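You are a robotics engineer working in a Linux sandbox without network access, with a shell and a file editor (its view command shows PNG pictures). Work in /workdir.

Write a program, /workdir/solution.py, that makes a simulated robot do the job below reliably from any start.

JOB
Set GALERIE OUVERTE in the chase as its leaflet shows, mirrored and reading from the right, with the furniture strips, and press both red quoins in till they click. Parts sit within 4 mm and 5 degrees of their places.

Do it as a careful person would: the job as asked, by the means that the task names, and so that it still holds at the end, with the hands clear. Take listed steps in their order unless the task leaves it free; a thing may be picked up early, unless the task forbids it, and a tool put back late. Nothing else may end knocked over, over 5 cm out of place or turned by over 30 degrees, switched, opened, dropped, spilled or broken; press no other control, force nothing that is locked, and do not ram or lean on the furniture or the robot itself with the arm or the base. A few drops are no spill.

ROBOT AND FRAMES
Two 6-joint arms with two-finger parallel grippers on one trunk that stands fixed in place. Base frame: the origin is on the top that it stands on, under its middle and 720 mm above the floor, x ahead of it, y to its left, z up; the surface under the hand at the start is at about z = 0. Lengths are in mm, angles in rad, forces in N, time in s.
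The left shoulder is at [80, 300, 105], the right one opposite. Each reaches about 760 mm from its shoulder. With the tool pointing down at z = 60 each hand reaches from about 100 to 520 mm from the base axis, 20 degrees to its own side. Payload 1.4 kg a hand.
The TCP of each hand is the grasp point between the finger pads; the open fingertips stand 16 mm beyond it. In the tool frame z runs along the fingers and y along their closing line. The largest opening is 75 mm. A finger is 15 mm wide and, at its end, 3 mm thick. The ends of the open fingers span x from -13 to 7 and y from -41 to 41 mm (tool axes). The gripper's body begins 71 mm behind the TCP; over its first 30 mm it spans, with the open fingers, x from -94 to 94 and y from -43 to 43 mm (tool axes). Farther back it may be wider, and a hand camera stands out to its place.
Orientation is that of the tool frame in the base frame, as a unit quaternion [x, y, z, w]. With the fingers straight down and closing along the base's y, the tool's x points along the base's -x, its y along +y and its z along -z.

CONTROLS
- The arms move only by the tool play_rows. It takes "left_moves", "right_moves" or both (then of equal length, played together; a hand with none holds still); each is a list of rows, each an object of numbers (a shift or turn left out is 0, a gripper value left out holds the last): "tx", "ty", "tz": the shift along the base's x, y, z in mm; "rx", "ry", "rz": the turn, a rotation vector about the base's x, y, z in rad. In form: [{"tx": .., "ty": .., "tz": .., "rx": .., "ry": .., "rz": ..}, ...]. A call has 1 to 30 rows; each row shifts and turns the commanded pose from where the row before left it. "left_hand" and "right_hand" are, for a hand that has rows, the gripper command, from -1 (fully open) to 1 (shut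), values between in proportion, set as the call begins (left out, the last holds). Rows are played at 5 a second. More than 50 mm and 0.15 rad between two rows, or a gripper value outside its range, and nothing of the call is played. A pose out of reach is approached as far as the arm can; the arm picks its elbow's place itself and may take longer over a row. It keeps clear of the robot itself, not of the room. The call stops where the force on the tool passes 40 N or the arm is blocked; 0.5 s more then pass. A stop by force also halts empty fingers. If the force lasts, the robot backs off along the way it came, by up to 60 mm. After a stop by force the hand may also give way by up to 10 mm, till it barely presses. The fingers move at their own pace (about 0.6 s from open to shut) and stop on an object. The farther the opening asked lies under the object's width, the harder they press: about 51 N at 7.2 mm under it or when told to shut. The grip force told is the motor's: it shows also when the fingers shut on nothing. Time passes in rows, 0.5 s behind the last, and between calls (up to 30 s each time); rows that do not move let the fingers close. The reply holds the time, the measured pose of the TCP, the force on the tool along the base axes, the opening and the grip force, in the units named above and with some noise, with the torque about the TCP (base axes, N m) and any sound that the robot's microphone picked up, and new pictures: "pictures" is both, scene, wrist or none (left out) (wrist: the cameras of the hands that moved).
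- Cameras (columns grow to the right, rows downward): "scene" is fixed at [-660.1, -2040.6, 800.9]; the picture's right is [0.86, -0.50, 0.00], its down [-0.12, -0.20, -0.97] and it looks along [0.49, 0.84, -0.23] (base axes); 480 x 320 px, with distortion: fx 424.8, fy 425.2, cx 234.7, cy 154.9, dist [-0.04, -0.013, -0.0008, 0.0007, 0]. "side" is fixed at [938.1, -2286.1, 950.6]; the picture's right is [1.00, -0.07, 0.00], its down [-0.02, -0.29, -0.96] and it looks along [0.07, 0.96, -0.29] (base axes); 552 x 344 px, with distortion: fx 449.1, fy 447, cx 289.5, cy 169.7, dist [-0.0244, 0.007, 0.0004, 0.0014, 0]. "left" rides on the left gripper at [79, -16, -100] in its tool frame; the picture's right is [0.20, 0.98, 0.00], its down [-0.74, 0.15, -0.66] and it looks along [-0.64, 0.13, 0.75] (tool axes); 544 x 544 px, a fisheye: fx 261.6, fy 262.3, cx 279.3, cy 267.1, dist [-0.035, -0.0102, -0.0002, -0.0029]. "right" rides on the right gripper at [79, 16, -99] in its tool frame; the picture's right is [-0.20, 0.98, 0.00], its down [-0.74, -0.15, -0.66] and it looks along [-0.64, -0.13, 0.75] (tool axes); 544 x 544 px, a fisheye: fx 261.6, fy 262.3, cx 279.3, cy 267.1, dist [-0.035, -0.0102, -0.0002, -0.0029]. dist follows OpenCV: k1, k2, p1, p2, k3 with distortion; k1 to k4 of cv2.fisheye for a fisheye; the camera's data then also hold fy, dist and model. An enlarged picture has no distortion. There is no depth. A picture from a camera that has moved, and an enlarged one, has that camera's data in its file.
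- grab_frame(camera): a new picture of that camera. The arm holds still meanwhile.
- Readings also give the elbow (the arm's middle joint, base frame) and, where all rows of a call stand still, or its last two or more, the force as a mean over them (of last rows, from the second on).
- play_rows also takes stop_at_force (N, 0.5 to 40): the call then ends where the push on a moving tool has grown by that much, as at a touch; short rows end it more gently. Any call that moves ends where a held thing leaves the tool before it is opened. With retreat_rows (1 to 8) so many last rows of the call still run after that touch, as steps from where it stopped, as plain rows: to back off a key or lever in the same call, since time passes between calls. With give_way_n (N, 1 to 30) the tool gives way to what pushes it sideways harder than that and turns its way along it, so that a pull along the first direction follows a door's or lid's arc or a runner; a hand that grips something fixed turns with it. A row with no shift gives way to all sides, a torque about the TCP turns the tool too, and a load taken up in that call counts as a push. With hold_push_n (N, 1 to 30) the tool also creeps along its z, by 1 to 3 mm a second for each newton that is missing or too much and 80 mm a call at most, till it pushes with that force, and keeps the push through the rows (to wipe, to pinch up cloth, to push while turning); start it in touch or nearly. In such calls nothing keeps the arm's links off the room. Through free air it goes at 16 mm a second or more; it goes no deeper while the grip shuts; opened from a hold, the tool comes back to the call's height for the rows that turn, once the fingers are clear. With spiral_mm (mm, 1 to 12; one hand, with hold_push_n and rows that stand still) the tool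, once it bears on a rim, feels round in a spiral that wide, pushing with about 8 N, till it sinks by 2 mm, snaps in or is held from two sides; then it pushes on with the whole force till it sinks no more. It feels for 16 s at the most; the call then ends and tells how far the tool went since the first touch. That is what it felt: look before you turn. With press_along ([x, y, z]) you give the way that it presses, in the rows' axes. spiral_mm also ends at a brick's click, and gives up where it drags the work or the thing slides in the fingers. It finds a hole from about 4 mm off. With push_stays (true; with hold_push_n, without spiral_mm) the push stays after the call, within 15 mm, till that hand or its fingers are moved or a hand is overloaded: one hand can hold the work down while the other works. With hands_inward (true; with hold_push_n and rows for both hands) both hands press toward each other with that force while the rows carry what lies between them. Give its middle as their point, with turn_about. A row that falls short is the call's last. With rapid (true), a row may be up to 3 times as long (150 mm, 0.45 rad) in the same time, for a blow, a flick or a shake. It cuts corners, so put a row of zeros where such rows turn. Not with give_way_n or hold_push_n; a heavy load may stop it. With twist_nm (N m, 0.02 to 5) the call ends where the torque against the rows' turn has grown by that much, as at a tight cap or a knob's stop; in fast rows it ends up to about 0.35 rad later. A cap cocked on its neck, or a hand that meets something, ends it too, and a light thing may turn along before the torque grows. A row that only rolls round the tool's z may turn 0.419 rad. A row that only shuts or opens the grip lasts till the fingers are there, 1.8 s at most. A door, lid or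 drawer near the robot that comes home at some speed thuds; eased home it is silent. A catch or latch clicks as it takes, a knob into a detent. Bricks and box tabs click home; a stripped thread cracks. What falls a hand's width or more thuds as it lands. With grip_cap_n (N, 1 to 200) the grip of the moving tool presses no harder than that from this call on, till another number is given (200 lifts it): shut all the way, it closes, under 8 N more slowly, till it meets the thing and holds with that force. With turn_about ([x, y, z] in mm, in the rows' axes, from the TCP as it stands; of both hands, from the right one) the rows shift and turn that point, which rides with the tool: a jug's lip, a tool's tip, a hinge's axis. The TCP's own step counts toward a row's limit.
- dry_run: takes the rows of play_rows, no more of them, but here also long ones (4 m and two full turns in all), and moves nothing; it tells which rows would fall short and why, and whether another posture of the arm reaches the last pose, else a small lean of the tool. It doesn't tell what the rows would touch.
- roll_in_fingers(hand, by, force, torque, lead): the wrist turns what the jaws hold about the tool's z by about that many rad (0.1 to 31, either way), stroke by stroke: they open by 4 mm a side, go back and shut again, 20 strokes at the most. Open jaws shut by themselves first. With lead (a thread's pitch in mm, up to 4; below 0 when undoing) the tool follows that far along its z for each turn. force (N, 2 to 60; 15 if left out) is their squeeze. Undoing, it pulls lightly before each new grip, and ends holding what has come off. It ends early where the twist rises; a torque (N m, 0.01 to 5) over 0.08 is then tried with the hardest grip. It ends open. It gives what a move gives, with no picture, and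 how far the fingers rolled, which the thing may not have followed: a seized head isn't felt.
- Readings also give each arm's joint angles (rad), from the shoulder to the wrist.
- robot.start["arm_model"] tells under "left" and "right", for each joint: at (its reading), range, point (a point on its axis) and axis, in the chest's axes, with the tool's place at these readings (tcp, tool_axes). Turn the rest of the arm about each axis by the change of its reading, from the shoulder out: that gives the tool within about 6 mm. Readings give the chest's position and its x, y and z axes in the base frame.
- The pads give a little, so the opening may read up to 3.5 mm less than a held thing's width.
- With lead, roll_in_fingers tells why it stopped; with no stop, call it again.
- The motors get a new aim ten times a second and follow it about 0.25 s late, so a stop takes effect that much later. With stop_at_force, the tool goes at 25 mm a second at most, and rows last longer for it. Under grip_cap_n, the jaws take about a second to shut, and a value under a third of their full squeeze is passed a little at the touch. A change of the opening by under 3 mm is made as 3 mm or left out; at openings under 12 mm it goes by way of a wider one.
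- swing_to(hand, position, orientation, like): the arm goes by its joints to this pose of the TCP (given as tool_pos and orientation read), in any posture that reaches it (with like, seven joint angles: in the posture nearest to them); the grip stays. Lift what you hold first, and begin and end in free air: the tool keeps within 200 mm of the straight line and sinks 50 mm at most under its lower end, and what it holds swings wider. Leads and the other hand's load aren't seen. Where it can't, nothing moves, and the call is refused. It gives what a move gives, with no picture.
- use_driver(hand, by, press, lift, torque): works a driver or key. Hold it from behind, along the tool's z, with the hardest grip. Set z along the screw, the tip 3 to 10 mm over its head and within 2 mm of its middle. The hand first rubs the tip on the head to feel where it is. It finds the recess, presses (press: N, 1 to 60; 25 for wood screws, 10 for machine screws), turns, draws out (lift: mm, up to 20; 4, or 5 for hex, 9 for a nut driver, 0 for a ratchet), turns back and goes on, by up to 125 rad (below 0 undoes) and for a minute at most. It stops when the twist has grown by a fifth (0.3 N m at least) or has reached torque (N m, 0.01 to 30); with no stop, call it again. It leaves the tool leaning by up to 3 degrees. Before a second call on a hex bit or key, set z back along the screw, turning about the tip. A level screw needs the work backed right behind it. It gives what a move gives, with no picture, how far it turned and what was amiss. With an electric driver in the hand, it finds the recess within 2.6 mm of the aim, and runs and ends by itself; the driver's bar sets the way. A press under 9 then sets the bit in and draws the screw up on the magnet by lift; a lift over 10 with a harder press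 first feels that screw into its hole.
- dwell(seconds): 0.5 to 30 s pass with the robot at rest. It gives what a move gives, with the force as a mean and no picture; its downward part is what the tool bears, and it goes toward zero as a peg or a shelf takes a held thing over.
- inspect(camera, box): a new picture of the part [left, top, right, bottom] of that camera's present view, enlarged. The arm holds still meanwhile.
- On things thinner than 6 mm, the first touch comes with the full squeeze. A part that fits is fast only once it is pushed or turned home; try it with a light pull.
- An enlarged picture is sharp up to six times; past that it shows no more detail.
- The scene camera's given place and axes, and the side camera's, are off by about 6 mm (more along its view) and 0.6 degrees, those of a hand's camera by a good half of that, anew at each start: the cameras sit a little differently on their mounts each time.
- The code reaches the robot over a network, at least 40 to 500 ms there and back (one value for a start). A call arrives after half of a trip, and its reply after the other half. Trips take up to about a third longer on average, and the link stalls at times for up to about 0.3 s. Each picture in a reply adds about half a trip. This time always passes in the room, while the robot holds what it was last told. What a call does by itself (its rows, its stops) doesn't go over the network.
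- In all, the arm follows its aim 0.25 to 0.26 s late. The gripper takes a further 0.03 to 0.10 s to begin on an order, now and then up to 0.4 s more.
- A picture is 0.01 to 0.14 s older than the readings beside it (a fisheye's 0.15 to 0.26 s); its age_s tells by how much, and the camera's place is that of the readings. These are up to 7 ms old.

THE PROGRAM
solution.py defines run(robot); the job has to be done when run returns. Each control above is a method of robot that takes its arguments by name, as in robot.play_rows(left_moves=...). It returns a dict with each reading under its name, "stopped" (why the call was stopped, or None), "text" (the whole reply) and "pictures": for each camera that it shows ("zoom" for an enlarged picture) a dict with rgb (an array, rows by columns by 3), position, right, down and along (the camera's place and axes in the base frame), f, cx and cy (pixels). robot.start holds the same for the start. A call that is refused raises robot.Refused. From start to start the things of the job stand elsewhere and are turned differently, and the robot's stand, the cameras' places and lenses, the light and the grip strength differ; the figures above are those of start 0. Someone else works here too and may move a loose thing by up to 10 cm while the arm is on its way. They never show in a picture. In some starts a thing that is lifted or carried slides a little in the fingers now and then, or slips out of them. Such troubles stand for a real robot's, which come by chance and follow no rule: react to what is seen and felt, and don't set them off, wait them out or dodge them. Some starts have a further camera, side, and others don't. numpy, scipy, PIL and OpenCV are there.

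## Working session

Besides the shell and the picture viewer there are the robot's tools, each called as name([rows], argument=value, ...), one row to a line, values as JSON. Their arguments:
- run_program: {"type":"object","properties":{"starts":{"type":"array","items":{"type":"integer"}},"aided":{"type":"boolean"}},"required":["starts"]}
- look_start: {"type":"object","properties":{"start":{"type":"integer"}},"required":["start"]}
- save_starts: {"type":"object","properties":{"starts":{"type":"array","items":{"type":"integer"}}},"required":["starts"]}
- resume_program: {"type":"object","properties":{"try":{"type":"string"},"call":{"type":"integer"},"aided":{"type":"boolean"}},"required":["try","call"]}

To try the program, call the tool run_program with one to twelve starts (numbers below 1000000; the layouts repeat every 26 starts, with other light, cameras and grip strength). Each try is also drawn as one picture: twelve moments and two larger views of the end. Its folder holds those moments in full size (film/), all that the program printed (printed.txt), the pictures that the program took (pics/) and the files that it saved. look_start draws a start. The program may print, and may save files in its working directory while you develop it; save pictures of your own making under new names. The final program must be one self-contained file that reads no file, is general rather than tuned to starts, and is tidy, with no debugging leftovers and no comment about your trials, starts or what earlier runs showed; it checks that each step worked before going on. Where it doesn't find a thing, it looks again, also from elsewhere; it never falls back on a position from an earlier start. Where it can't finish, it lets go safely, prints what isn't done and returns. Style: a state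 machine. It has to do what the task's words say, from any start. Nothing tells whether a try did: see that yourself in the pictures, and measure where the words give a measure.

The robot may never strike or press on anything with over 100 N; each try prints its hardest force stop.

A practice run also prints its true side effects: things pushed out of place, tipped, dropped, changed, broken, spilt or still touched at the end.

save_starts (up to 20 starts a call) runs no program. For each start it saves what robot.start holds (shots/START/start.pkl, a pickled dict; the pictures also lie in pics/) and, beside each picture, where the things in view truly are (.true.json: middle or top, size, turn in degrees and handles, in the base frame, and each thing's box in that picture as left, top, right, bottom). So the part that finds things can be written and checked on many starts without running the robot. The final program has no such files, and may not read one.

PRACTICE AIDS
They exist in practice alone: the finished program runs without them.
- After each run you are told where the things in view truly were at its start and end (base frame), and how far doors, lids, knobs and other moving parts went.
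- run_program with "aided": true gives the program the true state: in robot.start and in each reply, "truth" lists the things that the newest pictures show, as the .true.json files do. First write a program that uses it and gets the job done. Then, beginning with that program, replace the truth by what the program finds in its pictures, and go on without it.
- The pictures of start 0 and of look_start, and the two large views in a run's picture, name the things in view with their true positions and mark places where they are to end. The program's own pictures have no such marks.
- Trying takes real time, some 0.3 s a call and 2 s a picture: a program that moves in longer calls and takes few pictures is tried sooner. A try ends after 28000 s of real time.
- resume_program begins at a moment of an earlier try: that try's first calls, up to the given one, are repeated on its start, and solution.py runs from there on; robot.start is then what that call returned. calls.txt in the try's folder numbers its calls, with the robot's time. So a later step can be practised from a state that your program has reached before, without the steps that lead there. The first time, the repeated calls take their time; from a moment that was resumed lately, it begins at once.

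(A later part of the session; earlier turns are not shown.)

```bash
cd /workdir/dev; sed -n 420,900p main.py
```

```text
        clear = np.zeros((rows, columns), np.uint8)
        cv2.circle(clear, tuple(int(v) for v in np.round(self.middle)), min(rows, columns) // 2 - 6, 1, -1)
        clear[:3], clear[-3:], clear[:, :3], clear[:, -3:] = 0, 0, 0, 0
        solids = [finger_corners(a, side, opening) + finger_corners(b, side, opening)
                  for side in (-1, 1) for a, b in zip(FINGER, FINGER[1:])]
        for solid in solids + [PALM]:
            hull = cv2.convexHull(np.round(self.pixels_of(apply(inverse(mount), solid))).astype(np.int32))
            cv2.fillConvexPoly(clear, hull, 0)
        return cv2.erode(clear, np.ones((7, 7), np.uint8))

    def _white_balance(self):
        """Gains for the three channels that give the board its usual colour."""
        pixels = self.project(square_grid((*self.eye[:2], BOARD_TOP), 50, 5.0).reshape(-1, 3))
        colours = self.colours_at(pixels[None])[0, self.is_clear(pixels)]
        usual = seen = PALETTE[MATERIAL["board"]]
        for share in (1.0, 0.7, 0.5, 0.5):
            alike = np.all(np.abs(tone(colours) - tone(seen)) < share * np.array([0.9, 0.4, 0.2]), axis=1)
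            if alike.sum() > 100:
                seen = np.median(colours[alike], axis=0)
        return usual / seen

    def is_clear(self, pixels):
        cell = np.round(np.clip(pixels, 0, np.array(self.clear.shape[::-1]) - 1)).astype(int)
        return self.clear[cell[..., 1], cell[..., 0]] > 0

    def colours_at(self, pixels):
        pixels = pixels.astype(np.float32)
        return cv2.remap(self.rgb, pixels[..., 0], pixels[..., 1], cv2.INTER_LINEAR)


def mount_by_fingers(view, mount, opening):
    """The camera's pose on the tool, shifted until the fingers' outline lies on their picture."""
    lines = []
    for side in (-1, 1):
        tip, middle, root = (np.array(finger_corners(section, side, opening)) for section in FINGER[:3])
        outline = [root[0], middle[0], tip[0], tip[1], tip[2], middle[2]][::side]
        spacings = (4.0, 2.5, 2.0, 0.25, 1.5)[::side]
        lines += [points_along(a, b, spacing, 0.4) for a, b, spacing in zip(outline, outline[1:], spacings)]
    points, tangents = (np.vstack(column) for column in zip(*lines))
    local = apply(inverse(mount), points)
    along = view.pixels_of(local + 0.3 * tangents @ mount[:3, :3]) - view.pixels_of(local)
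    normals = along[:, ::-1] * (1, -1) / np.linalg.norm(along, axis=1)[:, None]
    shift = np.zeros(3)
    for span, step, width in ((10.0, 1.0, 1.5), (1.2, 0.2, 0.8)):
        steps = np.arange(-span, span + 0.01, step)
        shifts = shift + np.stack(np.meshgrid(steps, steps, 1.5 * steps), axis=-1).reshape(-1, 3)
        pixels = view.pixels_of((local + shifts[:, None]).reshape(-1, 3)).reshape(len(shifts), -1, 2)
        outside, inside = (view.colours_at(pixels + k * width * normals).max(axis=2) for k in (1, -1))
        shift = shifts[np.minimum(outside - inside, 70).sum(axis=1).argmax()]
    return mount @ pose(-shift)


def expected_edges(view, things, wanted):
    """The visible edge points of the wanted things, with the change of tone across each."""
    owner = np.concatenate([np.full(len(thing.points), index) for index, thing in enumerate(wanted)])
    lengthwise = np.concatenate([np.abs(thing.tangents[:, 1]) > 0.7 for thing in wanted])
    points, tangents = (np.vstack(column) for column in zip(*(thing.edges_from(view.eye) for thing in wanted)))
    pixels = view.project(points)
    along = view.project(points + 0.5 * tangents) - pixels
    stretch = np.linalg.norm(along, axis=1) + 1e-9
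    normals = along[:, ::-1] * (1, -1) / stretch[:, None]
    keep = view.is_clear(pixels) & (stretch > 0.15)
    owner, lengthwise, points, pixels, normals, stretch = (
        a[keep] for a in (owner, lengthwise, points, pixels, normals, stretch))
    offset = points - view.eye
    reach = np.linalg.norm(offset, axis=1)
    rays = [offset / reach[:, None]] + [view.rays(pixels + s * normals) for s in (-0.3, 0.3, -1.6, 1.6, -3.6, 3.6)]
    distance, _, colour = (a.reshape(7, -1) for a in cast(things, view.eye, np.vstack(rays)))
    at, beside, beyond = colour[1:3], colour[3:5], colour[5:]
    change = PALETTE_TONE[beside[1]] - PALETTE_TONE[beside[0]]
    contrast = np.linalg.norm(change / (0.3, 0.12, 0.08), axis=1)
    keep = (distance[0] > reach - 0.7) & (contrast > 1.1) & (at[0] != at[1]) & np.all(at // 2 == beside // 2, axis=0)
    edge_on = np.any((at % 2 == 1) & (at // 2 != MATERIAL["ink"] // 2) & (at != beyond), axis=0)
    weight = np.minimum(stretch * 2.5, 1.0) * np.minimum(contrast / 3, 1.0) * np.where(edge_on, 0.25, 1.0)
    return tuple(a[keep] for a in (owner, lengthwise, points, pixels, normals, change, weight))


def find_edges(view, pixels, normals, change, radius, count=3):
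    """Searches along each normal for steps of the expected kind; gives their offsets and merits."""
    offsets = np.arange(-radius - 2, radius + 2.01, 0.5)
    line = pixels[:, None] + offsets[None, :, None] * normals[:, None]
    side = normals[:, None, ::-1] * (0.8, -0.8)
    profile = sum(view.colours_at(line + k * side) for k in (-1, 0, 1)) / 3
    tones = tone(profile)
    seen = tones[:, 8:] - tones[:, :-8]
    spread = (0.25, 0.07, 0.05) + np.abs(change) @ EDGE_SCATTER
    direction = change / spread ** 2
    response = np.einsum("nsk,nk->ns", seen, direction) / np.einsum("nk,nk->n", change, direction)[:, None]
    mismatch = (((seen - change[:, None]) / spread[:, None]) ** 2).sum(axis=2)
    per_channel = direction @ np.array([(1 / 3, 1 / 3, 1 / 3), (1, 0, -1), (-0.5, 1, -0.5)])
    slope = (profile[:, 6:-2] + profile[:, 5:-3] - profile[:, 3:-5] - profile[:, 2:-6])
    step = profile[:, 8:] - profile[:, :-8]
    axis = step + 0.5 * step * (per_channel[:, None] * step > 0)
    sharp = np.einsum("nsk,nsk->ns", slope, axis) / (np.linalg.norm(axis, axis=2) + 1e-6)
    before, here, after = sharp[:, :-2], sharp[:, 1:-1], sharp[:, 2:]
    peak = (here >= before) & (here > after) & (response[:, 1:-1] > 0.3) & view.is_clear(line[:, 5:-5])
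    merit = peak * np.minimum(response[:, 1:-1], 1.0) / (1 + mismatch[:, 1:-1] / 4)
    place = offsets[5:-5] + 0.25 * (before - after) / np.minimum(before - 2 * here + after, -1e-6)
    best = np.argsort(-merit, axis=1)[:, :count]
    return np.take_along_axis(place, best, axis=1), np.take_along_axis(merit, best, axis=1)


class Found(NamedTuple):
    """How many of a thing's edge points are in sight, and the share of them that the picture shows:
    of all, and of the lengthwise or the crosswise ones, whichever is less."""
    sight: float = 0.0
    share: float = 0.0
    both_ways: float = 0.0

    @property
    def quality(self):
        return min(self.share, self.both_ways + 0.15)


def fit(view, things, spreads, radii=(10, 6, 3, 2)):
    """Moves the view and the things in spreads so that the things' edges meet those in the picture.

    spreads gives, for the view and for each thing that is to be used, how far it may be off in
    x, y, z and about these axes (0 for what is known).  Gives what was found of each thing.
    """
    used = [thing for thing in things if thing in spreads]
    movers = [view] + used
    starts = [mover.pose for mover in movers]
    stiffness = 1 / np.maximum(np.concatenate([spreads[mover] for mover in movers]), 1e-6) ** 2
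    for radius in radii:
        owner, lengthwise, points, pixels, normals, change, weight = expected_edges(view, things, used)
        if len(owner) < 5:
            return {thing: Found() for thing in used}
        owner = owner + 1
        place, merit = find_edges(view, pixels, normals, change, radius)
        frames = np.array([mover.pose for mover in movers])[owner]
        local = np.einsum("nji,nj->ni", frames[:, :3, :3], points - frames[:, :3, 3])
        rows = np.arange(len(owner))
        for scale in np.geomspace(0.6 * radius, max(0.25 * radius, 0.6), 4):
            frames = np.array([mover.pose for mover in movers])[owner]
            lever = np.einsum("nij,nj->ni", frames[:, :3, :3], local)
            points = lever + frames[:, :3, 3]
            now = view.project(points)
            gaps = place - np.einsum("nk,nk->n", now - pixels, normals)[:, None]
            liking = merit / (1 + (gaps / scale) ** 2) ** 2
            choice = liking.argmax(axis=1)
            gap, trust = gaps[rows, choice], liking[rows, choice] * weight / scale ** 2
            pull = np.stack([np.einsum("nk,nk->n", view.project(points + 0.1 * axis) - now, normals) * 10
                             for axis in np.eye(3)], axis=1)
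            jacobian = np.zeros((len(owner), len(movers), 6))
            jacobian[:, 0] = -np.c_[pull, np.cross(points - view.eye, pull)]
            jacobian[rows, owner] = np.c_[pull, np.cross(lever, pull)]
            jacobian = jacobian.reshape(len(owner), -1)
            drift = np.concatenate([difference(mover.pose, start) for mover, start in zip(movers, starts)])
            step = np.linalg.solve((jacobian.T * trust) @ jacobian + np.diag(stiffness),
                                   jacobian.T @ (trust * gap) - stiffness * drift)
            for mover, part in zip(movers, step.reshape(-1, 6)):
                mover.pose = nudged(mover.pose, part)
    found = (np.abs(gap) < 1.0) & (merit[rows, choice] > 0.15)
    sight, hits = (np.bincount(2 * owner + lengthwise, amount, 2 * len(movers)).reshape(-1, 2)
                   for amount in (weight, weight * found))
    shares = hits.sum(axis=1) / np.maximum(sight.sum(axis=1), 1e-6)
    both_ways = ((hits + 4 * shares[:, None]) / (sight + 4)).min(axis=1)
    return dict(zip(used, map(Found, sight.sum(axis=1)[1:], shares[1:], both_ways[1:])))


# ---------------------------------------------------------------------------- finding things

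MODELS = {kind: Thing(kind) for kind in ("board", "chase", *LETTER_WIDTH, *BAR_SIZE)}
TWO_WAYS_ALIKE = ("board", "O", "I", *BAR_SIZE)
HALF_TURN = turn(np.pi * UP)
SHARP_RANGE = 340.0
# How far a pose may be off in x, y, z and about these axes.
KNOWN = np.zeros(6)
GRIPPED = np.array([0.4, 0.4, 0.4, 0.006, 0.006, 0.006])
RESTING = np.array([0.7, 0.7, 0.0, 0.0, 0.0, 0.012])
SLID = np.array([4.0, 4.0, 0.0, 0.0, 0.0, 0.1])
LEANING = np.array([4.0, 4.0, 0.5, 0.15, 0.15, 0.1])
TUMBLED = np.array([5.0, 5.0, 5.0, 0.15, 0.15, 0.15])
CAMERA = np.array([3.0, 3.0, 3.0, 0.02, 0.02, 0.02])


class Patch:
    """A square of a picture as seen from above, with how much better each colour of the palette
    explains each of its cells than the known things do."""

    def __init__(self, view, things, centre, radius, cell):
        self.eye, self.cell = view.eye, cell
        self.points = square_grid(centre, int(radius / cell), cell)
        shape = self.points.shape[:2]
        self.rays = (self.points - self.eye) / np.linalg.norm(self.points - self.eye, axis=2, keepdims=True)
        pixels = view.project(self.points.reshape(-1, 3)).reshape(*shape, 2)
        errors = (tone(view.colours_at(pixels)) - PALETTE_TONE[:, None, None]) / (0.33, 0.11, 0.06)
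        self.known = cast(things, self.eye, self.rays.reshape(-1, 3))[2].reshape(shape)
        # Where nothing is known there may be anything, so a colour that doesn't fit counts less there.
        most = np.where(self.known == MATERIAL["table"], 5, 12)
        misfit = np.minimum((errors ** 2).sum(axis=3), most).astype(np.float32)
        self.gains = np.take_along_axis(misfit, self.known[None], axis=0) - misfit
        # Bare wood differs from the board only in being a little redder.
        redder = errors[MATERIAL["board"], :, :, 1] - 0.6
        self.gains[MATERIAL["bare wood"]] += np.clip(8 * redder, -1.5, 4) * (self.known == MATERIAL["board"])
        self.gains *= view.is_clear(pixels)

    def match(self, thing, reach):
        """Shifts a thing from the patch's middle to where it gains most; gives the gain and the thing."""
        border = int(reach / self.cell)
        rays = self.rays[border:-border, border:-border]
        distance, colour = (a.reshape(rays.shape[:2]) for a in thing.hit(self.eye, rays.reshape(-1, 3)))
        scores = sum(cv2.matchTemplate(self.gains[index], np.float32((colour == index) & (distance < np.inf)),
                                       cv2.TM_CCORR) for index in np.unique(colour[distance < np.inf]))
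        shift = (np.array(np.unravel_index(scores.argmax(), scores.shape)) - border) * self.cell
        return scores.max() * self.cell ** 2, thing.at(pose((*shift, 0)) @ thing.pose)


def best_matches(view, things, candidates, reach):
    """Tries candidates that stand at one spot; gives (gain, thing) pairs, the best first."""
    size = max(length(thing.size) for thing in candidates)
    patch = Patch(view, things, candidates[0].centre, size / 2 + 15 + reach, max(1.5, size / 100))
    return sorted((patch.match(thing, reach) for thing in candidates), key=lambda pair: -pair[0])


def search(view, things, kinds, foot, reach):
    """The few things of these kinds, standing near foot, that best explain the picture, with their gains."""
    step = np.pi / (12 if kinds[0] in LETTER_WIDTH else 24)
    candidates = [MODELS[kind].at(flat(*foot, yaw)) for kind in kinds
                  for yaw in np.arange(-np.pi / 2, (0.5 if kind in TWO_WAYS_ALIKE else 1.5) * np.pi - 0.01, step)]
    matches, results = best_matches(view, things, candidates, reach), []
    for gain, thing in matches:
        if len(results) == 4 or (results and gain < 0.7 * matches[0][0]):
            break
        if not any(is_alike(thing, other) for _, other in results):
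            for angle, near in ((step / 2, reach / 2), (step / 5, reach / 4)):
                turned = [thing.at(nudged(thing.pose, np.r_[np.zeros(5), k * angle])) for k in (0, -1, 1)]
                gain, thing = best_matches(view, things, turned, max(near, 3))[0]
            results.append((gain, thing))
    return results


def likeliest(view, things, candidates, reach, count, axes):
    """The few unlike candidates that best explain the picture, each turned about some axes to suit it better."""
    results = []
    for gain, thing in best_matches(view, things, candidates, reach):
        if len(results) < count and not any(is_alike(thing, other) for _, other in results):
            for angle in np.array([0.2, 0.1, 0.05]) * 45 / max(thing.size.max(), 45):
                steps = angle * np.r_[[np.zeros(3)], axes, -axes]
                turned = [thing.centred(turn(step) @ thing.pose, thing.centre) for step in steps]
                gain, thing = best_matches(view, things, turned, 4)[0]
            results.append((gain, thing))
    return results


def search_fallen(view, things, kind, spot, reach):
    """The ways in which a fallen part may lie, if it is what shows at a spot, with their gains:
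    on each of its other faces, and askew where there is something to lean on."""
    model, ray = MODELS[kind], (spot - view.eye) / length(spot - view.eye)
    ground = view.eye + ray * cast(things, view.eye, ray[None])[0][0]

    def candidates(ups, height, yaws):
        return [model.centred(turn(yaw * UP) @ raising(up), ground + ray * height / ray[2])
                for up in ups for yaw in yaws]
    if "strip" in kind:
        ups = [(0, slope, 1) for slope in np.arange(-0.45, 0.5, 0.15)]
        return likeliest(view, things, candidates(ups, 14, np.arange(24) * np.pi / 24), reach, 6, np.eye(3))
    results, yaws = [], np.arange(16) * np.pi / 8
    for up in (RIGHTWARD, -RIGHTWARD, AHEAD, -AHEAD, -UP):
        lying = candidates([up], np.abs(up) @ model.size / 2, yaws)
        results += likeliest(view, things, lying, reach, 2, UP[None])
    around = square_grid(ground + ray * 14 / ray[2], 3, 10.0).reshape(-1, 3)
    if np.ptp([height_under(things, point) for point in around]) > 2:
        ups = [up for up in itertools.product(range(-2, 3), repeat=3) if np.abs(up).max() == 2]
        results += likeliest(view, things, candidates(ups, 14, yaws), reach, 6, np.eye(3))
    return results


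def is_alike(thing, other):
    """Tells whether two things are of one kind and face about the same way."""
    ways = (thing.pose, thing.pose @ HALF_TURN) if thing.kind in TWO_WAYS_ALIKE else (thing.pose,)
    return thing.kind == other.kind and any(length(difference(way, other.pose)[3:]) < 0.5 for way in ways)


def corners_in_sight(view, thing):
    corners = thing.corners().reshape(4, 2, 3).mean(axis=1)
    return view.is_clear(view.project(corners)) & (np.linalg.norm(corners - view.eye, axis=1) < 1.3 * SHARP_RANGE)


def camera_over_board(view):
    """The camera's pose in the board's own frame, or None unless a corner of the board shows."""
    as_read, outcomes = view.pose, [(0.8, None)]
    for tilt in ((0, 0), (0, 0.09), (0, -0.09), (0.09, 0), (-0.09, 0)):
        view.pose = nudged(as_read, np.r_[0, 0, 0, tilt, 0])
        _, board = search(view, [], ["board"], (*view.eye[:2], 0), 450)[0]
        spreads = {view: np.array([0, 0, 8, 0.07, 0.07, 0]), board: 5 * SLID}
        found = fit(view, [board], spreads, (30, 20, 12, 8, 5, 3, 2))[board]
        if found.sight > 50 and corners_in_sight(view, board).any():
            outcomes.append((found.both_ways, inverse(board.pose) @ view.pose))
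    return max(outcomes, key=lambda outcome: outcome[0])[1]


def strange_spots(view, things, anywhere=False):
    """The points and the area of each patch that the known things don't explain, on the bare board
    and the chase or anywhere."""
    patch = Patch(view, things, (*view.eye[:2], BOARD_TOP + 10), 270, 3.0)
    bare = np.isin(patch.known, (MATERIAL["board"], MATERIAL["iron"]))
    near = np.linalg.norm(patch.points - view.eye, axis=2) < SHARP_RANGE
    odd = np.uint8((patch.gains[MATERIAL["wood"]:].max(axis=0) > (4 if anywhere else 5)) & (bare | anywhere) & near)
    odd = cv2.morphologyEx(cv2.morphologyEx(odd, cv2.MORPH_OPEN, np.ones((2, 2))), cv2.MORPH_CLOSE, np.ones((3, 3)))
    count, labels = cv2.connectedComponents(odd)
    blobs = sorted((patch.points[labels == label] for label in range(1, count)), key=len, reverse=True)
    return [(blob, len(blob) * patch.cell ** 2) for blob in blobs if len(blob) > 30]


def height_under(things, point):
    return 200.0 - cast(things, np.array([*point[:2], 200.0]), np.array([[0.0, 0.0, -1.0]]))[0][0]


def best_fit(view, things, thing, guesses, enough=0.7):
    """Fits a thing from each guess of its pose, spread and handicap until one suits well; keeps the best."""
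    outcomes = []
    for start, spread, handicap in guesses:
        thing.pose = start
        found = fit(view, things + [thing], {view: KNOWN, thing: spread}, (9, 6, 3, 2))[thing]
        outcomes.append(((found.share + found.both_ways) / 2 - handicap, found, thing.pose))
        if outcomes[-1][0] > enough:
            break
    _, found, thing.pose = max(outcomes, key=lambda outcome: outcome[0])
    return found


def flat_or_leaning(view, thing):
    """Guesses for a thing that looks as if it stood flat at its place, but may lean on something."""
    to_eye = (view.eye - thing.centre) / (view.eye - thing.centre)[2]
    leaning = [(pose(lift * to_eye) @ thing.pose @ turn(slope * AHEAD), LEANING, handicap)
               for lift, slope, handicap in ((1.5, 0.0, 0.1), (7, 0.075, 0.15), (7, -0.075, 0.15))]
    return [(thing.pose, SLID, 0)] + leaning * (thing.kind != "chase")


def lying_or_tumbled(view, things, thing):
    """Guesses for a fallen thing: on a face on what is under it, or just as it looks."""
    to_eye = (view.eye - thing.centre) / (view.eye - thing.centre)[2]
    level = thing.centred(laid_flat(thing.pose), thing.centre)
    lift = height_under(things, thing.centre) - level.foot[2]
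    return [(pose(lift * to_eye) @ level.pose, SLID, 0.1), (thing.pose, TUMBLED, 0.15)]


def likelihood(thing):
    """Things mostly stand upright, and else rather lie on a face than lean on something."""
    return 0.75 if is_askew(thing.pose) else 0.9 if quarters_of(thing.pose) else 1.0


def identify(view, things, foot, families, fallen=(), least_gain=1.5):
    """The thing that stands near foot, by its colours and its edges, or None if none shows clearly.

    families gives lists of kinds of like size, each with how far its middle may lie from foot.
    fallen gives further candidates, as search_fallen does.
    """
    results = [(gain, thing, flat_or_leaning(view, thing))
               for kinds, reach in families for gain, thing in search(view, things, kinds, foot, reach)]
    results += [(gain, thing, lying_or_tumbled(view, things, thing)) for gain, thing in fallen]
    best_gain, rated = max(gain for gain, _, _ in results), []
    for gain, thing, guesses in results:
        if gain > max(0.5 * best_gain, least_gain * thing.size[0] * thing.size[1]):
            found = best_fit(view, things, thing, guesses)
            rated.append((gain * found.share * likelihood(thing), found, thing))
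    merit, found, thing = max(rated, key=lambda rating: rating[0], default=(0.0, Found(), None))
    if not thing or found.sight < (10 if quarters_of(thing.pose) else 25) or found.both_ways < 0.5:
        return None
    has_rival = any(rating > 0.9 * merit and not is_alike(thing, other) for rating, _, other in rated)
    return None if has_rival and thing.is_letter and not quarters_of(thing.pose) else thing


# ---------------------------------------------------------------------------- the scene

# Kinds of like size, and how far their middle may lie from that of the patch that shows of them.
PART_FAMILIES = ((list(LETTER_WIDTH), 18), (["quoin"], 18), (["short strip"], 50), (["long strip"], 80))


def overlap(outline, other):
    hulls = [cv2.convexHull(np.float32(points[:, :2])) for points in (outline, other)]
    return cv2.intersectConvexConvex(*hulls)[0]


class Scene:
    """What is known of the board, the chase, the loose parts and the parts that are set."""

    def __init__(self, board):
        self.board, self.chase, self.loose, self.set = board, None, [], []
        self.chase_was, self.unexplained = None, []

    @property
    def things(self):
        return [self.board] + self.loose + ([self.chase] + self.set if self.chase else [])

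    def without(self, thing):
        return [other for other in self.things if other is not thing]

    def locate(self, view, held):
        """Fits the view and the things in it; gives what fit gives, or None if they don't agree."""
        starts = {mover: mover.pose for mover in self.things + [view]}
        outcomes = []
        for doubt, radii in ((1, (12, 9, 6, 4, 2)), (3, (28, 18, 12, 9, 6, 4, 2))):
            spreads = {**dict.fromkeys(self.things, RESTING), self.board: KNOWN, view: doubt * CAMERA}
            found = fit(view, self.things + held, spreads, radii)
            agreed = sum(sight * share for sight, share, _ in found.values() if share > 0.55)
            outcomes.append((agreed, found, {mover: mover.pose for mover in starts}))
            for mover, start in starts.items():
                mover.pose = start
            if agreed > 0.7 * sum(each.sight for each in found.values()):
                break
        agreed, found, poses = max(outcomes, key=lambda outcome: outcome[0])
        if agreed < 50:
            return None
        view.pose = poses[view]
        for thing, (sight, share, _) in found.items():
            if sight > 15 and share > 0.5 and length(thing.centre - view.eye) < SHARP_RANGE:
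                thing.pose = poses[thing]
        return found

    def may_be_there(self, view, held, part):
        """Tells whether the colours at a part's place look more like the part than like its absence."""
        return best_matches(view, self.without(part) + held, [part], 3)[0][0] > 0.5 * part.size[0] * part.size[1]

    def forget_missing(self, view, held, found):
        """Drops the chase and the loose parts that are not where they were."""
        def is_amiss(thing, sight, share):
            is_near = length(thing.centre - view.eye) < SHARP_RANGE
            return is_near and found[thing].sight > sight and found[thing].both_ways < share
        self.loose = [part for part in self.loose
                      if not is_amiss(part, 30, 0.35) or self.may_be_there(view, held, part)]
        if self.chase and is_amiss(self.chase, 200, 0.25):
            self.chase, self.chase_was = None, self.chase.pose

    def discover(self, view, held, lost=None):
        """Adds the things that show whole in the view and are not yet known.

        lost is a kind of part that is also sought off the board, on other things and fallen over.
        """
        for points, area in strange_spots(view, self.things + held, bool(lost)):
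            spot = points.mean(axis=0)
            is_known = any(length((spot - part.centre)[:2]) < 12 for part in self.loose + self.set)
            if (is_known and not lost) or apply(inverse(self.board.pose), spot)[0] > BOARD_SIZE[0] / 2:
                continue
            foot = (*spot[:2], height_under(self.things, spot))
            if area < 7000:
                fallen = [pair for kinds, reach in PART_FAMILIES if lost in kinds
                          for pair in search_fallen(view, self.things, lost, spot, reach)]
                part = identify(view, self.things + held, foot, PART_FAMILIES, fallen, 2.0 if lost else 1.5)
                if part and corners_in_sight(view, part).all() and not any(map(part.fills, self.set)):
                    self.add(part)
                    lost = None if part.kind == lost else lost
            elif not self.chase:
                chase = identify(view, self.things + held, foot, [(["chase"], 120)])
                if chase and corners_in_sight(view, chase).sum() >= 2:
                    self.chase = chase
                    for part in self.set:
                        part.pose = chase.pose @ inverse(self.chase_was) @ part.pose
        hidden_rim = square_grid(0, 1, 20.0).reshape(-1, 1, 3)
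        self.unexplained = [np.vstack(points + hidden_rim) for points, _ in strange_spots(view, self.things + held)]

    def add(self, part):
        """Takes in a part, in place of any that was thought to stand there."""
        self.loose = [other for other in self.loose if not part.fills(other)] + [part]

    def forget(self, part):
        self.loose = [other for other in self.loose if other is not part]

    def is_free(self, outline, but=None):
        """Tells whether the board is bare within an outline, but for one thing."""
        taken = [thing.corners() for thing in self.without(but)[1:]] + self.unexplained
        return not any(overlap(outline, other) > 0 for other in taken)

    def is_clear(self, points, but):
        """Tells whether points keep off the table, the leaflets behind the board and all things but one."""
        x, _, z = apply(inverse(self.board.pose), points).T
        if np.any((z < 0) | (x > LEAFLET_FOOT + LEAFLET_SLOPE * z)):
            return False
        return not any(thing.holds(points).any() for thing in self.without(but))


# ---------------------------------------------------------------------------- the arms

DOWN = turn((0, np.pi, 0))
ROW_KEYS = ("tx", "ty", "tz", "rx", "ry", "rz")
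FULL_OPENING = 75.0
MOST_SAG = 25.0     # a tool that ends farther from its command is held back by something
```

```bash
cd /workdir/dev; sed -n 900,1400p main.py
```

```text
def shifted(matrix, x=0.0, y=0.0, z=0.0):
    return pose((x, y, z)) @ matrix


def between(start, end, share):
    """A tool pose on the straight way from start to end, whose yaw never passes half a turn."""
    yaws = np.array([yaw_of(start), yaw_of(end)])
    leans = [difference(turn((0, 0, -yaw)) @ tool, DOWN)[3:] for yaw, tool in zip(yaws, (start, end))]
    weights = np.array([1 - share, share])
    position = weights @ (start[:3, 3], end[:3, 3])
    return flat(*position, weights @ yaws) @ turn(weights @ leans) @ DOWN


class Arm:
    """An arm that is moved by its tool's true pose.

    How far the readings are off that pose is learnt from the hand camera's pictures, as offsets
    of the joints, the base and the tool.
    """

    def __init__(self, robot, side):
        self.robot, self.side = robot, side
        model = robot.start["arm_model"][side]
        self.real_joints = np.flatnonzero(np.any(model["axis"], axis=1))
        self.rest, self.limits, pivots, axes = (np.array(model[key], float)[self.real_joints]
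                                                for key in ("at", "range", "point", "axis"))
        chest = pose(robot.start["chest position"], np.array(robot.start["chest axes"]).T)
        self.pivots = apply(chest, pivots)
        self.axes = axes @ chest[:3, :3].T / np.linalg.norm(axes, axis=1)[:, None]
        self.rest_tool = chest @ pose(model["tcp"], Rotation.from_matrix(np.array(model["tool_axes"]).T).as_matrix())
        self.has_clicked, self.unreached = False, []
        self.take(robot.start)
        self.unlearn()
        self.aim, self.unsure_of_aim = self.read, 0.3
        self.held, self.grip, self.width = None, None, 0.0
        self.given_mount = inverse(self.read) @ camera_pose(robot.start["pictures"][side])
        self.mount, self.mounts = self.given_mount, []
        self.view_in(robot.start["pictures"][side])

    def take(self, reply):
        rotation = Rotation.from_quat(reply[self.side + "_orientation"]).as_matrix()
        self.read = pose(reply[self.side + "_tool_pos"], rotation)
        self.joints = np.array(reply[self.side + "_joint angles"])[self.real_joints]
        self.opening = reply[self.side + "_grip_width"]
        self.force = np.array(reply[self.side + "_contact_force"])
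        self.has_clicked |= any(sound in str(reply.get("heard")) for sound in ("snap", "click"))
        self.reply = reply

    def has_lost_hold(self):
        return self.held is not None and self.opening < self.width - 5

    def view_in(self, picture):
        """The view in a new picture.  The first few with open fingers also tell where the camera sits."""
        if self.opening > FULL_OPENING - 1 and len(self.mounts) < 5:
            view = View(picture, self.tool @ self.mount, self.mount, self.opening)
            self.mounts.append(mount_by_fingers(view, self.given_mount, self.opening)[:3, 3])
            self.mount = pose(np.median(self.mounts, axis=0), self.given_mount[:3, :3])
        return View(picture, self.tool @ self.mount, self.mount, self.opening)

    # ---- kinematics

    def forward(self, joints):
        """The tool's pose at these joint angles, and how it moves with each of them."""
        frame, lines = np.eye(4), []
        turns = Rotation.from_rotvec(self.axes * (joints - self.rest)[:, None]).as_matrix()
        for pivot, axis, rotation in zip(self.pivots, self.axes, turns):
            lines.append((apply(frame, pivot), frame[:3, :3] @ axis))
            frame = frame @ pose(pivot - rotation @ pivot, rotation)
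        tool = frame @ self.rest_tool
        pivots, axes = np.array(lines).transpose(1, 0, 2)
        return tool, np.c_[np.cross(axes, tool[:3, 3] - pivots), axes].T

    def joints_for(self, tool):
        """The joint angles for this reading of the tool's pose, or None beyond the arm's length."""
        joints, heading = self.rest.copy(), np.arctan2(*(tool[:3, 3] - self.pivots[0])[1::-1])
        joints[[0, 5]] = self.axes[[0, 5], 2] * (heading, yaw_of(tool) - heading)
        for _ in range(15):
            reached, jacobian = self.forward(joints)
            step = np.linalg.lstsq(jacobian, difference(tool, reached), rcond=None)[0]
            joints = joints + step / max(1.0, np.abs(step).max() / 0.4)
            if np.abs(step).max() < 1e-3:
                return joints
        return None

    def reaches(self, tool, margin=0.04):
        joints = self.joints_for(self.reading_for(tool)) if abs(yaw_of(tool)) < 2.85 else None
        return joints is not None and np.all(np.abs(joints - self.limits.mean(axis=1))
                                             < np.ptp(self.limits, axis=1) / 2 - margin)

    def is_hindered(self, tool):
        """Tells whether the hand would meet the arm's own foot, or has fallen short of a like pose before."""
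        foot = apply(inverse(tool), (*self.pivots[0, :2], tool[2, 3] + 80))
        return (length(np.maximum(np.abs(foot[:2]) - (100, 45), 0)) < 48
                or any(length(difference(tool, other) * (1, 1, 0.5, 60, 60, 60)) < 12 for other in self.unreached))

    # ---- readings and truth

    def _influence(self, joints):
        tool, jacobian = self.forward(joints)
        of_base = np.eye(6)
        of_base[:3, 3:] = np.cross(np.eye(3), tool[:3, 3] - self.pivots[0]).T
        return np.c_[jacobian, jacobian * jacobian[2] / 300, jacobian * (joints - self.rest),
                     of_base, np.kron(np.eye(2), tool[:3, :3])]

    def error_at(self, joints):
        nearness = np.exp(-np.sum((joints - self.seen_at) ** 2) / 0.5)
        return self._influence(joints) @ self.offsets + nearness * self.remainder

    def unlearn(self):
        spread = np.r_[[0.03] * 6, [0.012] * 6, [0.004] * 6, 8, 8, 5, 0.01, 0.01, 0.02, 2, 2, 2, 0.01, 0.01, 0.01]
        self.offsets, self.doubt = np.zeros(len(spread)), np.diag(spread ** 2)
        self.seen_at, self.remainder = self.joints, np.zeros(6)

    def learn(self, tool):
        """Takes in where a picture has shown the tool to be."""
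        error, influence = difference(tool, self.read), self._influence(self.joints)
        noise = np.diag(np.array([0.8, 0.8, 0.6, 0.007, 0.007, 0.007]) ** 2)
        gain = np.linalg.solve(influence @ self.doubt @ influence.T + noise, influence @ self.doubt).T
        self.offsets = self.offsets + gain @ (error - influence @ self.offsets)
        self.doubt = self.doubt - gain @ influence @ self.doubt
        self.seen_at, self.remainder = self.joints, error - influence @ self.offsets

    @property
    def tool(self):
        return nudged(self.read, self.error_at(self.joints))

    def reading_for(self, tool):
        reading = tool
        for _ in range(2):
            joints = self.joints_for(reading)
            reading = nudged(tool, -self.error_at(self.joints if joints is None else joints))
        return reading

    # ---- moving

    def play(self, aims, opening=None, **options):
        """Plays one row for each commanded pose; tells whether they all ran."""
        for first in range(0, len(aims), 30):
            batch = aims[first:first + 30]
            rows = [dict(zip(ROW_KEYS, difference(aim, before).tolist()))
                    for before, aim in zip([self.aim] + batch, batch)]
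            if opening is not None:
                options[self.side + "_hand"] = float(np.clip(1 - 2 * opening / FULL_OPENING, -1, 1))
            self.take(self.robot.play_rows(**{self.side + "_moves": rows}, **options))
            if self.held is not None:
                self.held.pose = self.tool @ self.grip
            if self.reply["stopped"] or "out of reach" in self.reply["text"]:
                self.aim, self.unsure_of_aim = self.read, 1.0
                return False
            self.aim = batch[-1]
        return True

    def move(self, tool, pace=40.0, opening=None, **options):
        """Goes straight to a pose, by at most about pace mm a row, and slows down toward its end."""
        start, goal = self.aim, self.reading_for(tool)
        way = [between(start, goal, share) for share in np.linspace(0, 1, 9)]
        steps = np.array([difference(after, before) for before, after in zip(way, way[1:])])
        rows = np.maximum(np.linalg.norm(steps[:, :3], axis=1) / pace, np.linalg.norm(steps[:, 3:], axis=1) / 0.135)
        count = max(int(np.ceil(rows.max() * len(steps))), 1)
        shares = np.minimum(np.r_[np.arange(1, count), count - 0.3, count, count] / count, 1)
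        return self.play([between(start, goal, share) for share in shares], opening, **options)

    def fly(self, tool, pace=40.0, opening=None):
        """A move through free air, after which the distance to the command is the arm's sag.

        Where a joint comes to its end on the way, the move goes on from as far as the arm has got.
        """
        for _ in range(30):
            before = self.read
            if self.move(tool, pace, opening):
                break
            if self.reply["stopped"] or length(difference(self.read, before) * (1, 1, 1, 100, 100, 100)) < 4:
                return False
        else:
            return False
        sag = difference(self.read, self.aim)
        if length(sag[:3]) > MOST_SAG:
            return False
        self.aim = nudged(self.aim, self.unsure_of_aim * sag)
        self.unsure_of_aim = max(self.unsure_of_aim / (1 + self.unsure_of_aim), 0.12)
        return True

    def settle(self, tool, tolerance):
        """Makes up for the joints' friction by commanding a little beyond the pose, along the axes that need it."""
        goal, most = self.reading_for(tool), np.array([7, 7, 7, 0.03, 0.03, 0.03])
        tolerance = np.r_[tolerance, 0.012, 0.012, 0.012]
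        for share in (1.0, 0.7, 0.7, 0.7, 0.7):
            missing = difference(tool, self.tool)
            if np.all(np.abs(missing) < tolerance):
                break
            missing[np.abs(missing) < 0.4 * tolerance] = 0
            beyond = np.clip(difference(self.aim, goal) + share * missing, -most, most)
            if not self.play([nudged(goal, beyond)] * 2):
                return False
        return True

    def set_fingers(self, opening):
        return self.play([self.aim], opening)


# ---------------------------------------------------------------------------- the forme

LETTER_GAP = 0.27


@dataclass(eq=False)
class Slot:
    """A part's place in the chase's frame.

    The part is lowered a little off its place, shoved against its neighbour while it is held, and
    pushed home once the finger on its far side is out.  Where it only just fits, it is shoved at
    the entry height, over the rim and with its leading edge tilted down, and lowered afterwards.
    slack is the sum of the small gaps between it and the start of its line.
    """
    kind: str
    place: np.ndarray
    shove: np.ndarray
    push: np.ndarray
    entry: float = 0.0
    tilt: float = 0.0
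    slack: float = 0.0
    part: Thing = None
    checked: bool = False
    rechecks: int = 0
    fixes: int = 0
    presses: int = 0
    clicked: bool = False

    @property
    def rest_height(self):
        return BOARD_TOP + FLOOR + QUOIN_PROUD * (self.kind == "quoin")


def forme():
    """The slots in the leaflet's order, each line reading from the right."""
    thickness, short_length, _ = BAR_SIZE["short strip"]
    far, right = HOLLOW[0] / 2, thickness - HOLLOW[1] / 2
    slots = [Slot("short strip", flat(far - short_length / 2, right - thickness / 2, FLOOR, np.pi / 2),
                  AHEAD, RIGHTWARD)]
    for word in ("GALERIE", "OUVERTE"):
        edge = right
        for count, letter in enumerate(word, 1):
            edge += LETTER_GAP + LETTER_WIDTH[letter]
            place = flat(far - LETTER_DEPTH / 2, edge - LETTER_WIDTH[letter] / 2, FLOOR)
            slots.append(Slot(letter, place, RIGHTWARD, AHEAD, slack=count * LETTER_GAP))
        slots[-1].entry = 15.0
        far -= LETTER_DEPTH + thickness
        slots.append(Slot("long strip", flat(far + thickness / 2, right + BAR_SIZE["long strip"][1] / 2, FLOOR),
                          RIGHTWARD, AHEAD, entry=12.5, tilt=0.05))
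    return slots + [Slot("quoin", flat(far - BAR_SIZE["quoin"][0] / 2, seat, FLOOR), AHEAD, np.zeros(3),
                         entry=13.5, tilt=0.08) for seat in SEATS]


# ---------------------------------------------------------------------------- routes

TRAVEL_HEIGHT = 72.0    # of the empty tool
CARRY_HEIGHT = 48.0     # of a carried part's underside
HOVER = 34.0            # of the tool over where it grips or lets go
PARKED = {"left": flat(300, 310, 90, -0.8) @ DOWN, "right": flat(290, -270, 90, 1.0) @ DOWN}
DOMAIN = {"left": (-40.0, np.inf), "right": (-np.inf, 110.0)}      # in y, clear of the other hand
MOST_LEAN = (-0.7, 0.55)    # of the hand about its closing line, with the camera down and up
FINGER_ROOT = (-50.0, -94.0, 9.0, 33.0)
BODY = np.array([(x, y, -68 if x < 30 else -85) for x in np.linspace(-94, 100, 12) for y in range(-60, 61, 15)])


@dataclass
class Route:
    """A way to move a part: hold is the tool's pose in the part's frame.  The goal lies in the
    chase's frame if the route ends in the part's slot, and else in the board's."""
    arm: Arm
    part: Thing
    hold: np.ndarray
    opening: float
    goal: np.ndarray
    into_chase: bool


def at_height(matrix, height):
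    return shifted(matrix, z=height - matrix[2, 3])


def hover_over(part, place, hold):
    """The tool's pose for a hold, drawn back upward in the plane of the fingers till they clear the part."""
    tool, top = place @ hold, part.at(place).corners()[:, 2].max()
    way = UP - tool[2, 1] * tool[:3, 1]
    return pose(max(HOVER, top + TIP + 14 - tool[2, 3]) * way / way[2]) @ tool


def lie_of(part):
    """The pose that a part is taken to have: flat on one of its faces, unless it leans well off that."""
    return part.pose if is_askew(part.pose) else part.centred(laid_flat(part.pose), part.centre).pose


def width_held(part, hold):
    return np.abs(hold[:3, 1]) @ part.size


def setting_holds(part):
    """The ways to hold a part for setting it.  In the chase there is room for the fingers on two sides only."""
    yaws = (0.0, np.pi) if part.kind == "quoin" else (np.pi / 2, -np.pi / 2)
    clear_of_neighbour = max(0.0, 10.5 - part.size[1] / 2)
    tips = (5.0, 8.0) if "strip" in part.kind else (7.0, 11.0) if part.is_letter else (8.5, 11.5)
    return [flat(0, clear_of_neighbour, height + TIP, yaw) @ DOWN for height in tips for yaw in yaws]


def passing_holds(part, place):
    """The ways to hold a part that lies at a place in any attitude, the plainest first."""
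    axes = (0,) if "strip" in part.kind else (1, 0, 2) if part.kind == "quoin" else (0, 1, 2)
    offsets = (0, 35, -35) if "strip" in part.kind else (0,)
    up = place[2, :3]
    for height, lean, offset, axis, sign in itertools.product((5, 11, 17), (0, 0.35, -0.35, MOST_LEAN[1]),
                                                              offsets, axes, (-1, 1)):
        closing = sign * np.eye(3)[axis]
        if abs(closing @ up) < 0.6:
            down = (closing @ up * closing - up) / length(np.cross(closing, up))
            depth = 0.5 / np.abs(down / part.size).max()
            tip = height + 9 * abs(lean)
            if tip < 2 * depth - 4:
                frame = pose((0, offset, part.size[2] / 2), np.c_[np.cross(closing, down), closing, down])
                yield frame @ pose((depth - tip) * UP) @ turn((0, lean, 0)) @ pose(-TIP * UP)


def ways_down(hold):
    """The attitudes in which a part that is held so can be let go, the most upright first.

    Where the hand can't lean far enough to lay it flat, it is stood on an edge, from which it
    drops on to the face.
    """
    for up in (UP, RIGHTWARD, -RIGHTWARD, AHEAD, -AHEAD, -UP):
        lean = np.arctan2(up @ hold[:3, 0], -up @ hold[:3, 2])
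        allowed = np.clip(lean, *MOST_LEAN)
        if abs(up @ hold[:3, 1]) < 0.5 and abs(lean - allowed) < 0.4:
            yield raising(hold[:3, :3] @ (np.sin(allowed), 0, -np.cos(allowed)))


def hand_points(opening, margin):
    """Points all over both fingers, grown by a margin, and on the hand's body, in the tool's frame."""
    sections = np.r_[np.linspace(*FINGER[:2], 10), np.linspace(FINGER[1], FINGER_ROOT, 8)]
    fingers = [(x, side * (opening / 2 + y), height + margin) for height, back, front, thickness in sections
               for x in np.linspace(back - margin, front + margin, 8)
               for y in (0, thickness + margin) for side in (-1, 1)]
    return np.r_[fingers, BODY]


def tips_over_board(place, hold):
    """A held part's place on the board, raised where the fingertips stand out under the part."""
    lowest = apply(place @ hold, hand_points(FULL_OPENING, 0))[:, 2].min()
    return shifted(place, z=max(0.0, BOARD_TOP + 2 - lowest))


def opening_for(scene, part, place, hold):
    """An opening with which the hand gets down to a part at a place, or None."""
    for room, margin in ((22, 3.0), (14, 2.0), (9, 1.0), (6, 0.0)):
        opening = min(width_held(part, hold) + room, FULL_OPENING)
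        if scene.is_clear(apply(place @ hold, hand_points(opening, margin)), part):
            return opening
    return None


def access(scene, arm, part, place, hold, margin=0.025):
    """As opening_for, if the arm also reaches the hold and the air above it, this far from its joints' limits."""
    tool, (low, high) = place @ hold, DOMAIN[arm.side]
    way = (tool, shifted(hover_over(part, place, hold), z=2))
    is_reached = low < tool[1, 3] < high and all(not arm.is_hindered(at) and arm.reaches(at, margin) for at in way)
    return opening_for(scene, part, place, hold) if is_reached else None


def setting_route(scene, arm, part, place, slot, margin=0.025):
    """The route that takes a part from a place straight to its slot, or None."""
    goals = (slot.place, slot.place @ HALF_TURN) if part.kind == "short strip" else (slot.place,)
    for hold, goal in itertools.product(setting_holds(part), goals if tilt_of(place) < 0.1 else ()):
        faces_well = abs(yaw_of(goal @ hold) - np.pi / 4) < 1
        opening = faces_well and access(scene, arm, part, place, hold, margin)
        if opening and arm.reaches(hover_over(part, scene.chase.pose @ goal, hold), 0.025):
            return Route(arm, part, hold, opening, goal, True)
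    return None


def moves_left(scene, arms, part, place, slot, margin):
    """How many moves over the board a part at a place needs at most before it can be set."""
    quarters = quarters_of(place)
    if not quarters:
        return 0 if setting_route(scene, arms["right"], part, place, slot, margin) else 1
    righting = [hold for hold in passing_holds(part, place) if quarters_of(next(ways_down(hold), place)) < quarters]
    is_ready = any(access(scene, arm, part, place, hold, margin) for hold in righting for arm in arms.values())
    return 2 * quarters + (not is_ready)


def free_places(scene, part, attitude, toward):
    """Places on the board with room around a part in an attitude, those on its way to a pose first."""
    spots = apply(scene.board.pose, square_grid(BOARD_TOP * UP, 15, 25.0).reshape(-1, 3))
    yaws = np.arange(-4, 4) * np.pi / 4
    distances = np.linalg.norm(spots - part.centre, axis=1) + 1.3 * np.linalg.norm(spots - toward[:3, 3], axis=1)
    turning = np.abs(wrap(yaws - yaw_of(toward))) + 0.5 * np.abs(wrap(yaws - yaw_of(part.pose)))
    for index in np.argsort(distances[:, None] + 60 * turning, axis=None):
        stand_in = part.stood(turn(yaws[index % len(yaws)] * UP) @ attitude, spots[index // len(yaws)])
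        on_board = apply(inverse(scene.board.pose), stand_in.corners(12))[:, :2]
        if np.all(np.abs(on_board) < scene.board.size[:2] / 2) and scene.is_free(stand_in.corners(22), part):
            yield stand_in.pose


def come_to_rest(part):
    """The pose in which a part that is let go over the board ends."""
    return part.stood(laid_flat(part.pose), (*part.centre[:2], BOARD_TOP)).pose


def passing_route(scene, arms, part, slot):
    """A route to a free place from which a part is nearer to being set, or None."""
    now, toward = lie_of(part), scene.chase.pose @ slot.place
    left = moves_left(scene, arms, part, now, slot, 0.025)
    for hold, arm in itertools.product(passing_holds(part, now), arms.values()):
        attitude = next(ways_down(hold), None)
        is_useful = attitude is not None and 2 * quarters_of(attitude) < left
        opening = is_useful and access(scene, arm, part, now, hold)
        for place in free_places(scene, part, attitude, toward) if opening else []:
            if (access(scene, arm, part, place, hold, 0.075)
                    and moves_left(scene, arms, part, come_to_rest(part.at(place)), slot, 0.075) < left):
                return Route(arm, part, hold, opening, place, False)
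    return None


def route_for(scene, arms, part, slot):
    """A route that brings a part to its slot, else one that brings it nearer, or None."""
    return setting_route(scene, arms["right"], part, lie_of(part), slot) or passing_route(scene, arms, part, slot)


# ---------------------------------------------------------------------------- the job

BACK_OFF, GAP, BEYOND = 4.0, 8.5, 3.5
MOST_TRIES = 24     # at one slot, counting detours and troubles
MOST_FIXES = 10     # pushes and new settings of one part
MOST_RECHECKS = 3
MOST_PRESSES = 4
# Ways in which a held part may have slid: along the tool's x and z, and about its y.
SLIDES = ((0, 0, 0), (0, 5, 0), (0, 10, 0), (7, 0, 0), (-7, 0, 0),
          (0, 0, 0.2), (0, 0, -0.2), (0, 3, 0.4), (0, 3, -0.4))
BOARD_VIEWS = ((280, 310), (280, 390), (350, 310), (240, 310), (380, 400), (300, 220))     # ahead and outward
# For each round of views over the board: their shift ahead and outward, and their yaw.
SURVEYS = ((0, 0, 0.0), (0, 40, 0.7), (0, -40, -0.7), (0, 0, 1.3), (-70, 70, -0.3), (-70, -40, 1.0))


class Trouble(Exception):
    """A step has not gone as it should, and the job has to recover."""


class State(enum.Enum):
    FIND_BOARD = enum.auto()
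    SURVEY = enum.auto()
    CHOOSE = enum.auto()
    PICK = enum.auto()
    PUT_ASIDE = enum.auto()
    SET = enum.auto()
    CHECK = enum.auto()
    PUSH = enum.auto()
    INSPECT = enum.auto()
    PRESS = enum.auto()
    RECOVER = enum.auto()
    FINISH = enum.auto()
    DONE = enum.auto()


class Job:
    """The state machine: each state is the method of its name, and returns the next state."""

    def __init__(self, robot):
        self.robot = robot
        self.arms = {side: Arm(robot, side) for side in ("right", "left")}
        self.arm = self.arms["right"]
        self.scene = None
        self.slots, self.amiss = forme(), []
        self.slot = self.route = None
        self.tried_places, self.doubts_forme = [], False
        self.tries = self.board_searches = self.surveys = self.unclear_looks = 0

    def step(self, state):
        if self.tries >= MOST_TRIES:
            state = State.FINISH
        try:
            return getattr(self, state.name.lower())()
        except (Trouble, self.robot.Refused) as trouble:
            print(f"{state.name}: {trouble}")
            self.tries += 1
            self.doubts_forme |= state is State.SET
            if state is State.FINISH:
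                return State.FINISH if self.tries < MOST_TRIES + 6 else State.DONE
            return State.RECOVER if self.scene else State.FINISH

    # ---- moving

    def use(self, arm):
        """Makes an arm the working one, with the other out of its way."""
        for other in self.arms.values():
            if other is not arm and length(difference(other.tool, PARKED[other.side])[:3]) > 30:
                self.arm = other
                self.travel(PARKED[other.side])
        self.arm = arm

    def expect(self, ran, tool=None):
        """Makes sure that a move has run to its end with the hold kept, and notes a pose that it fell short of."""
        arm = self.arm
```

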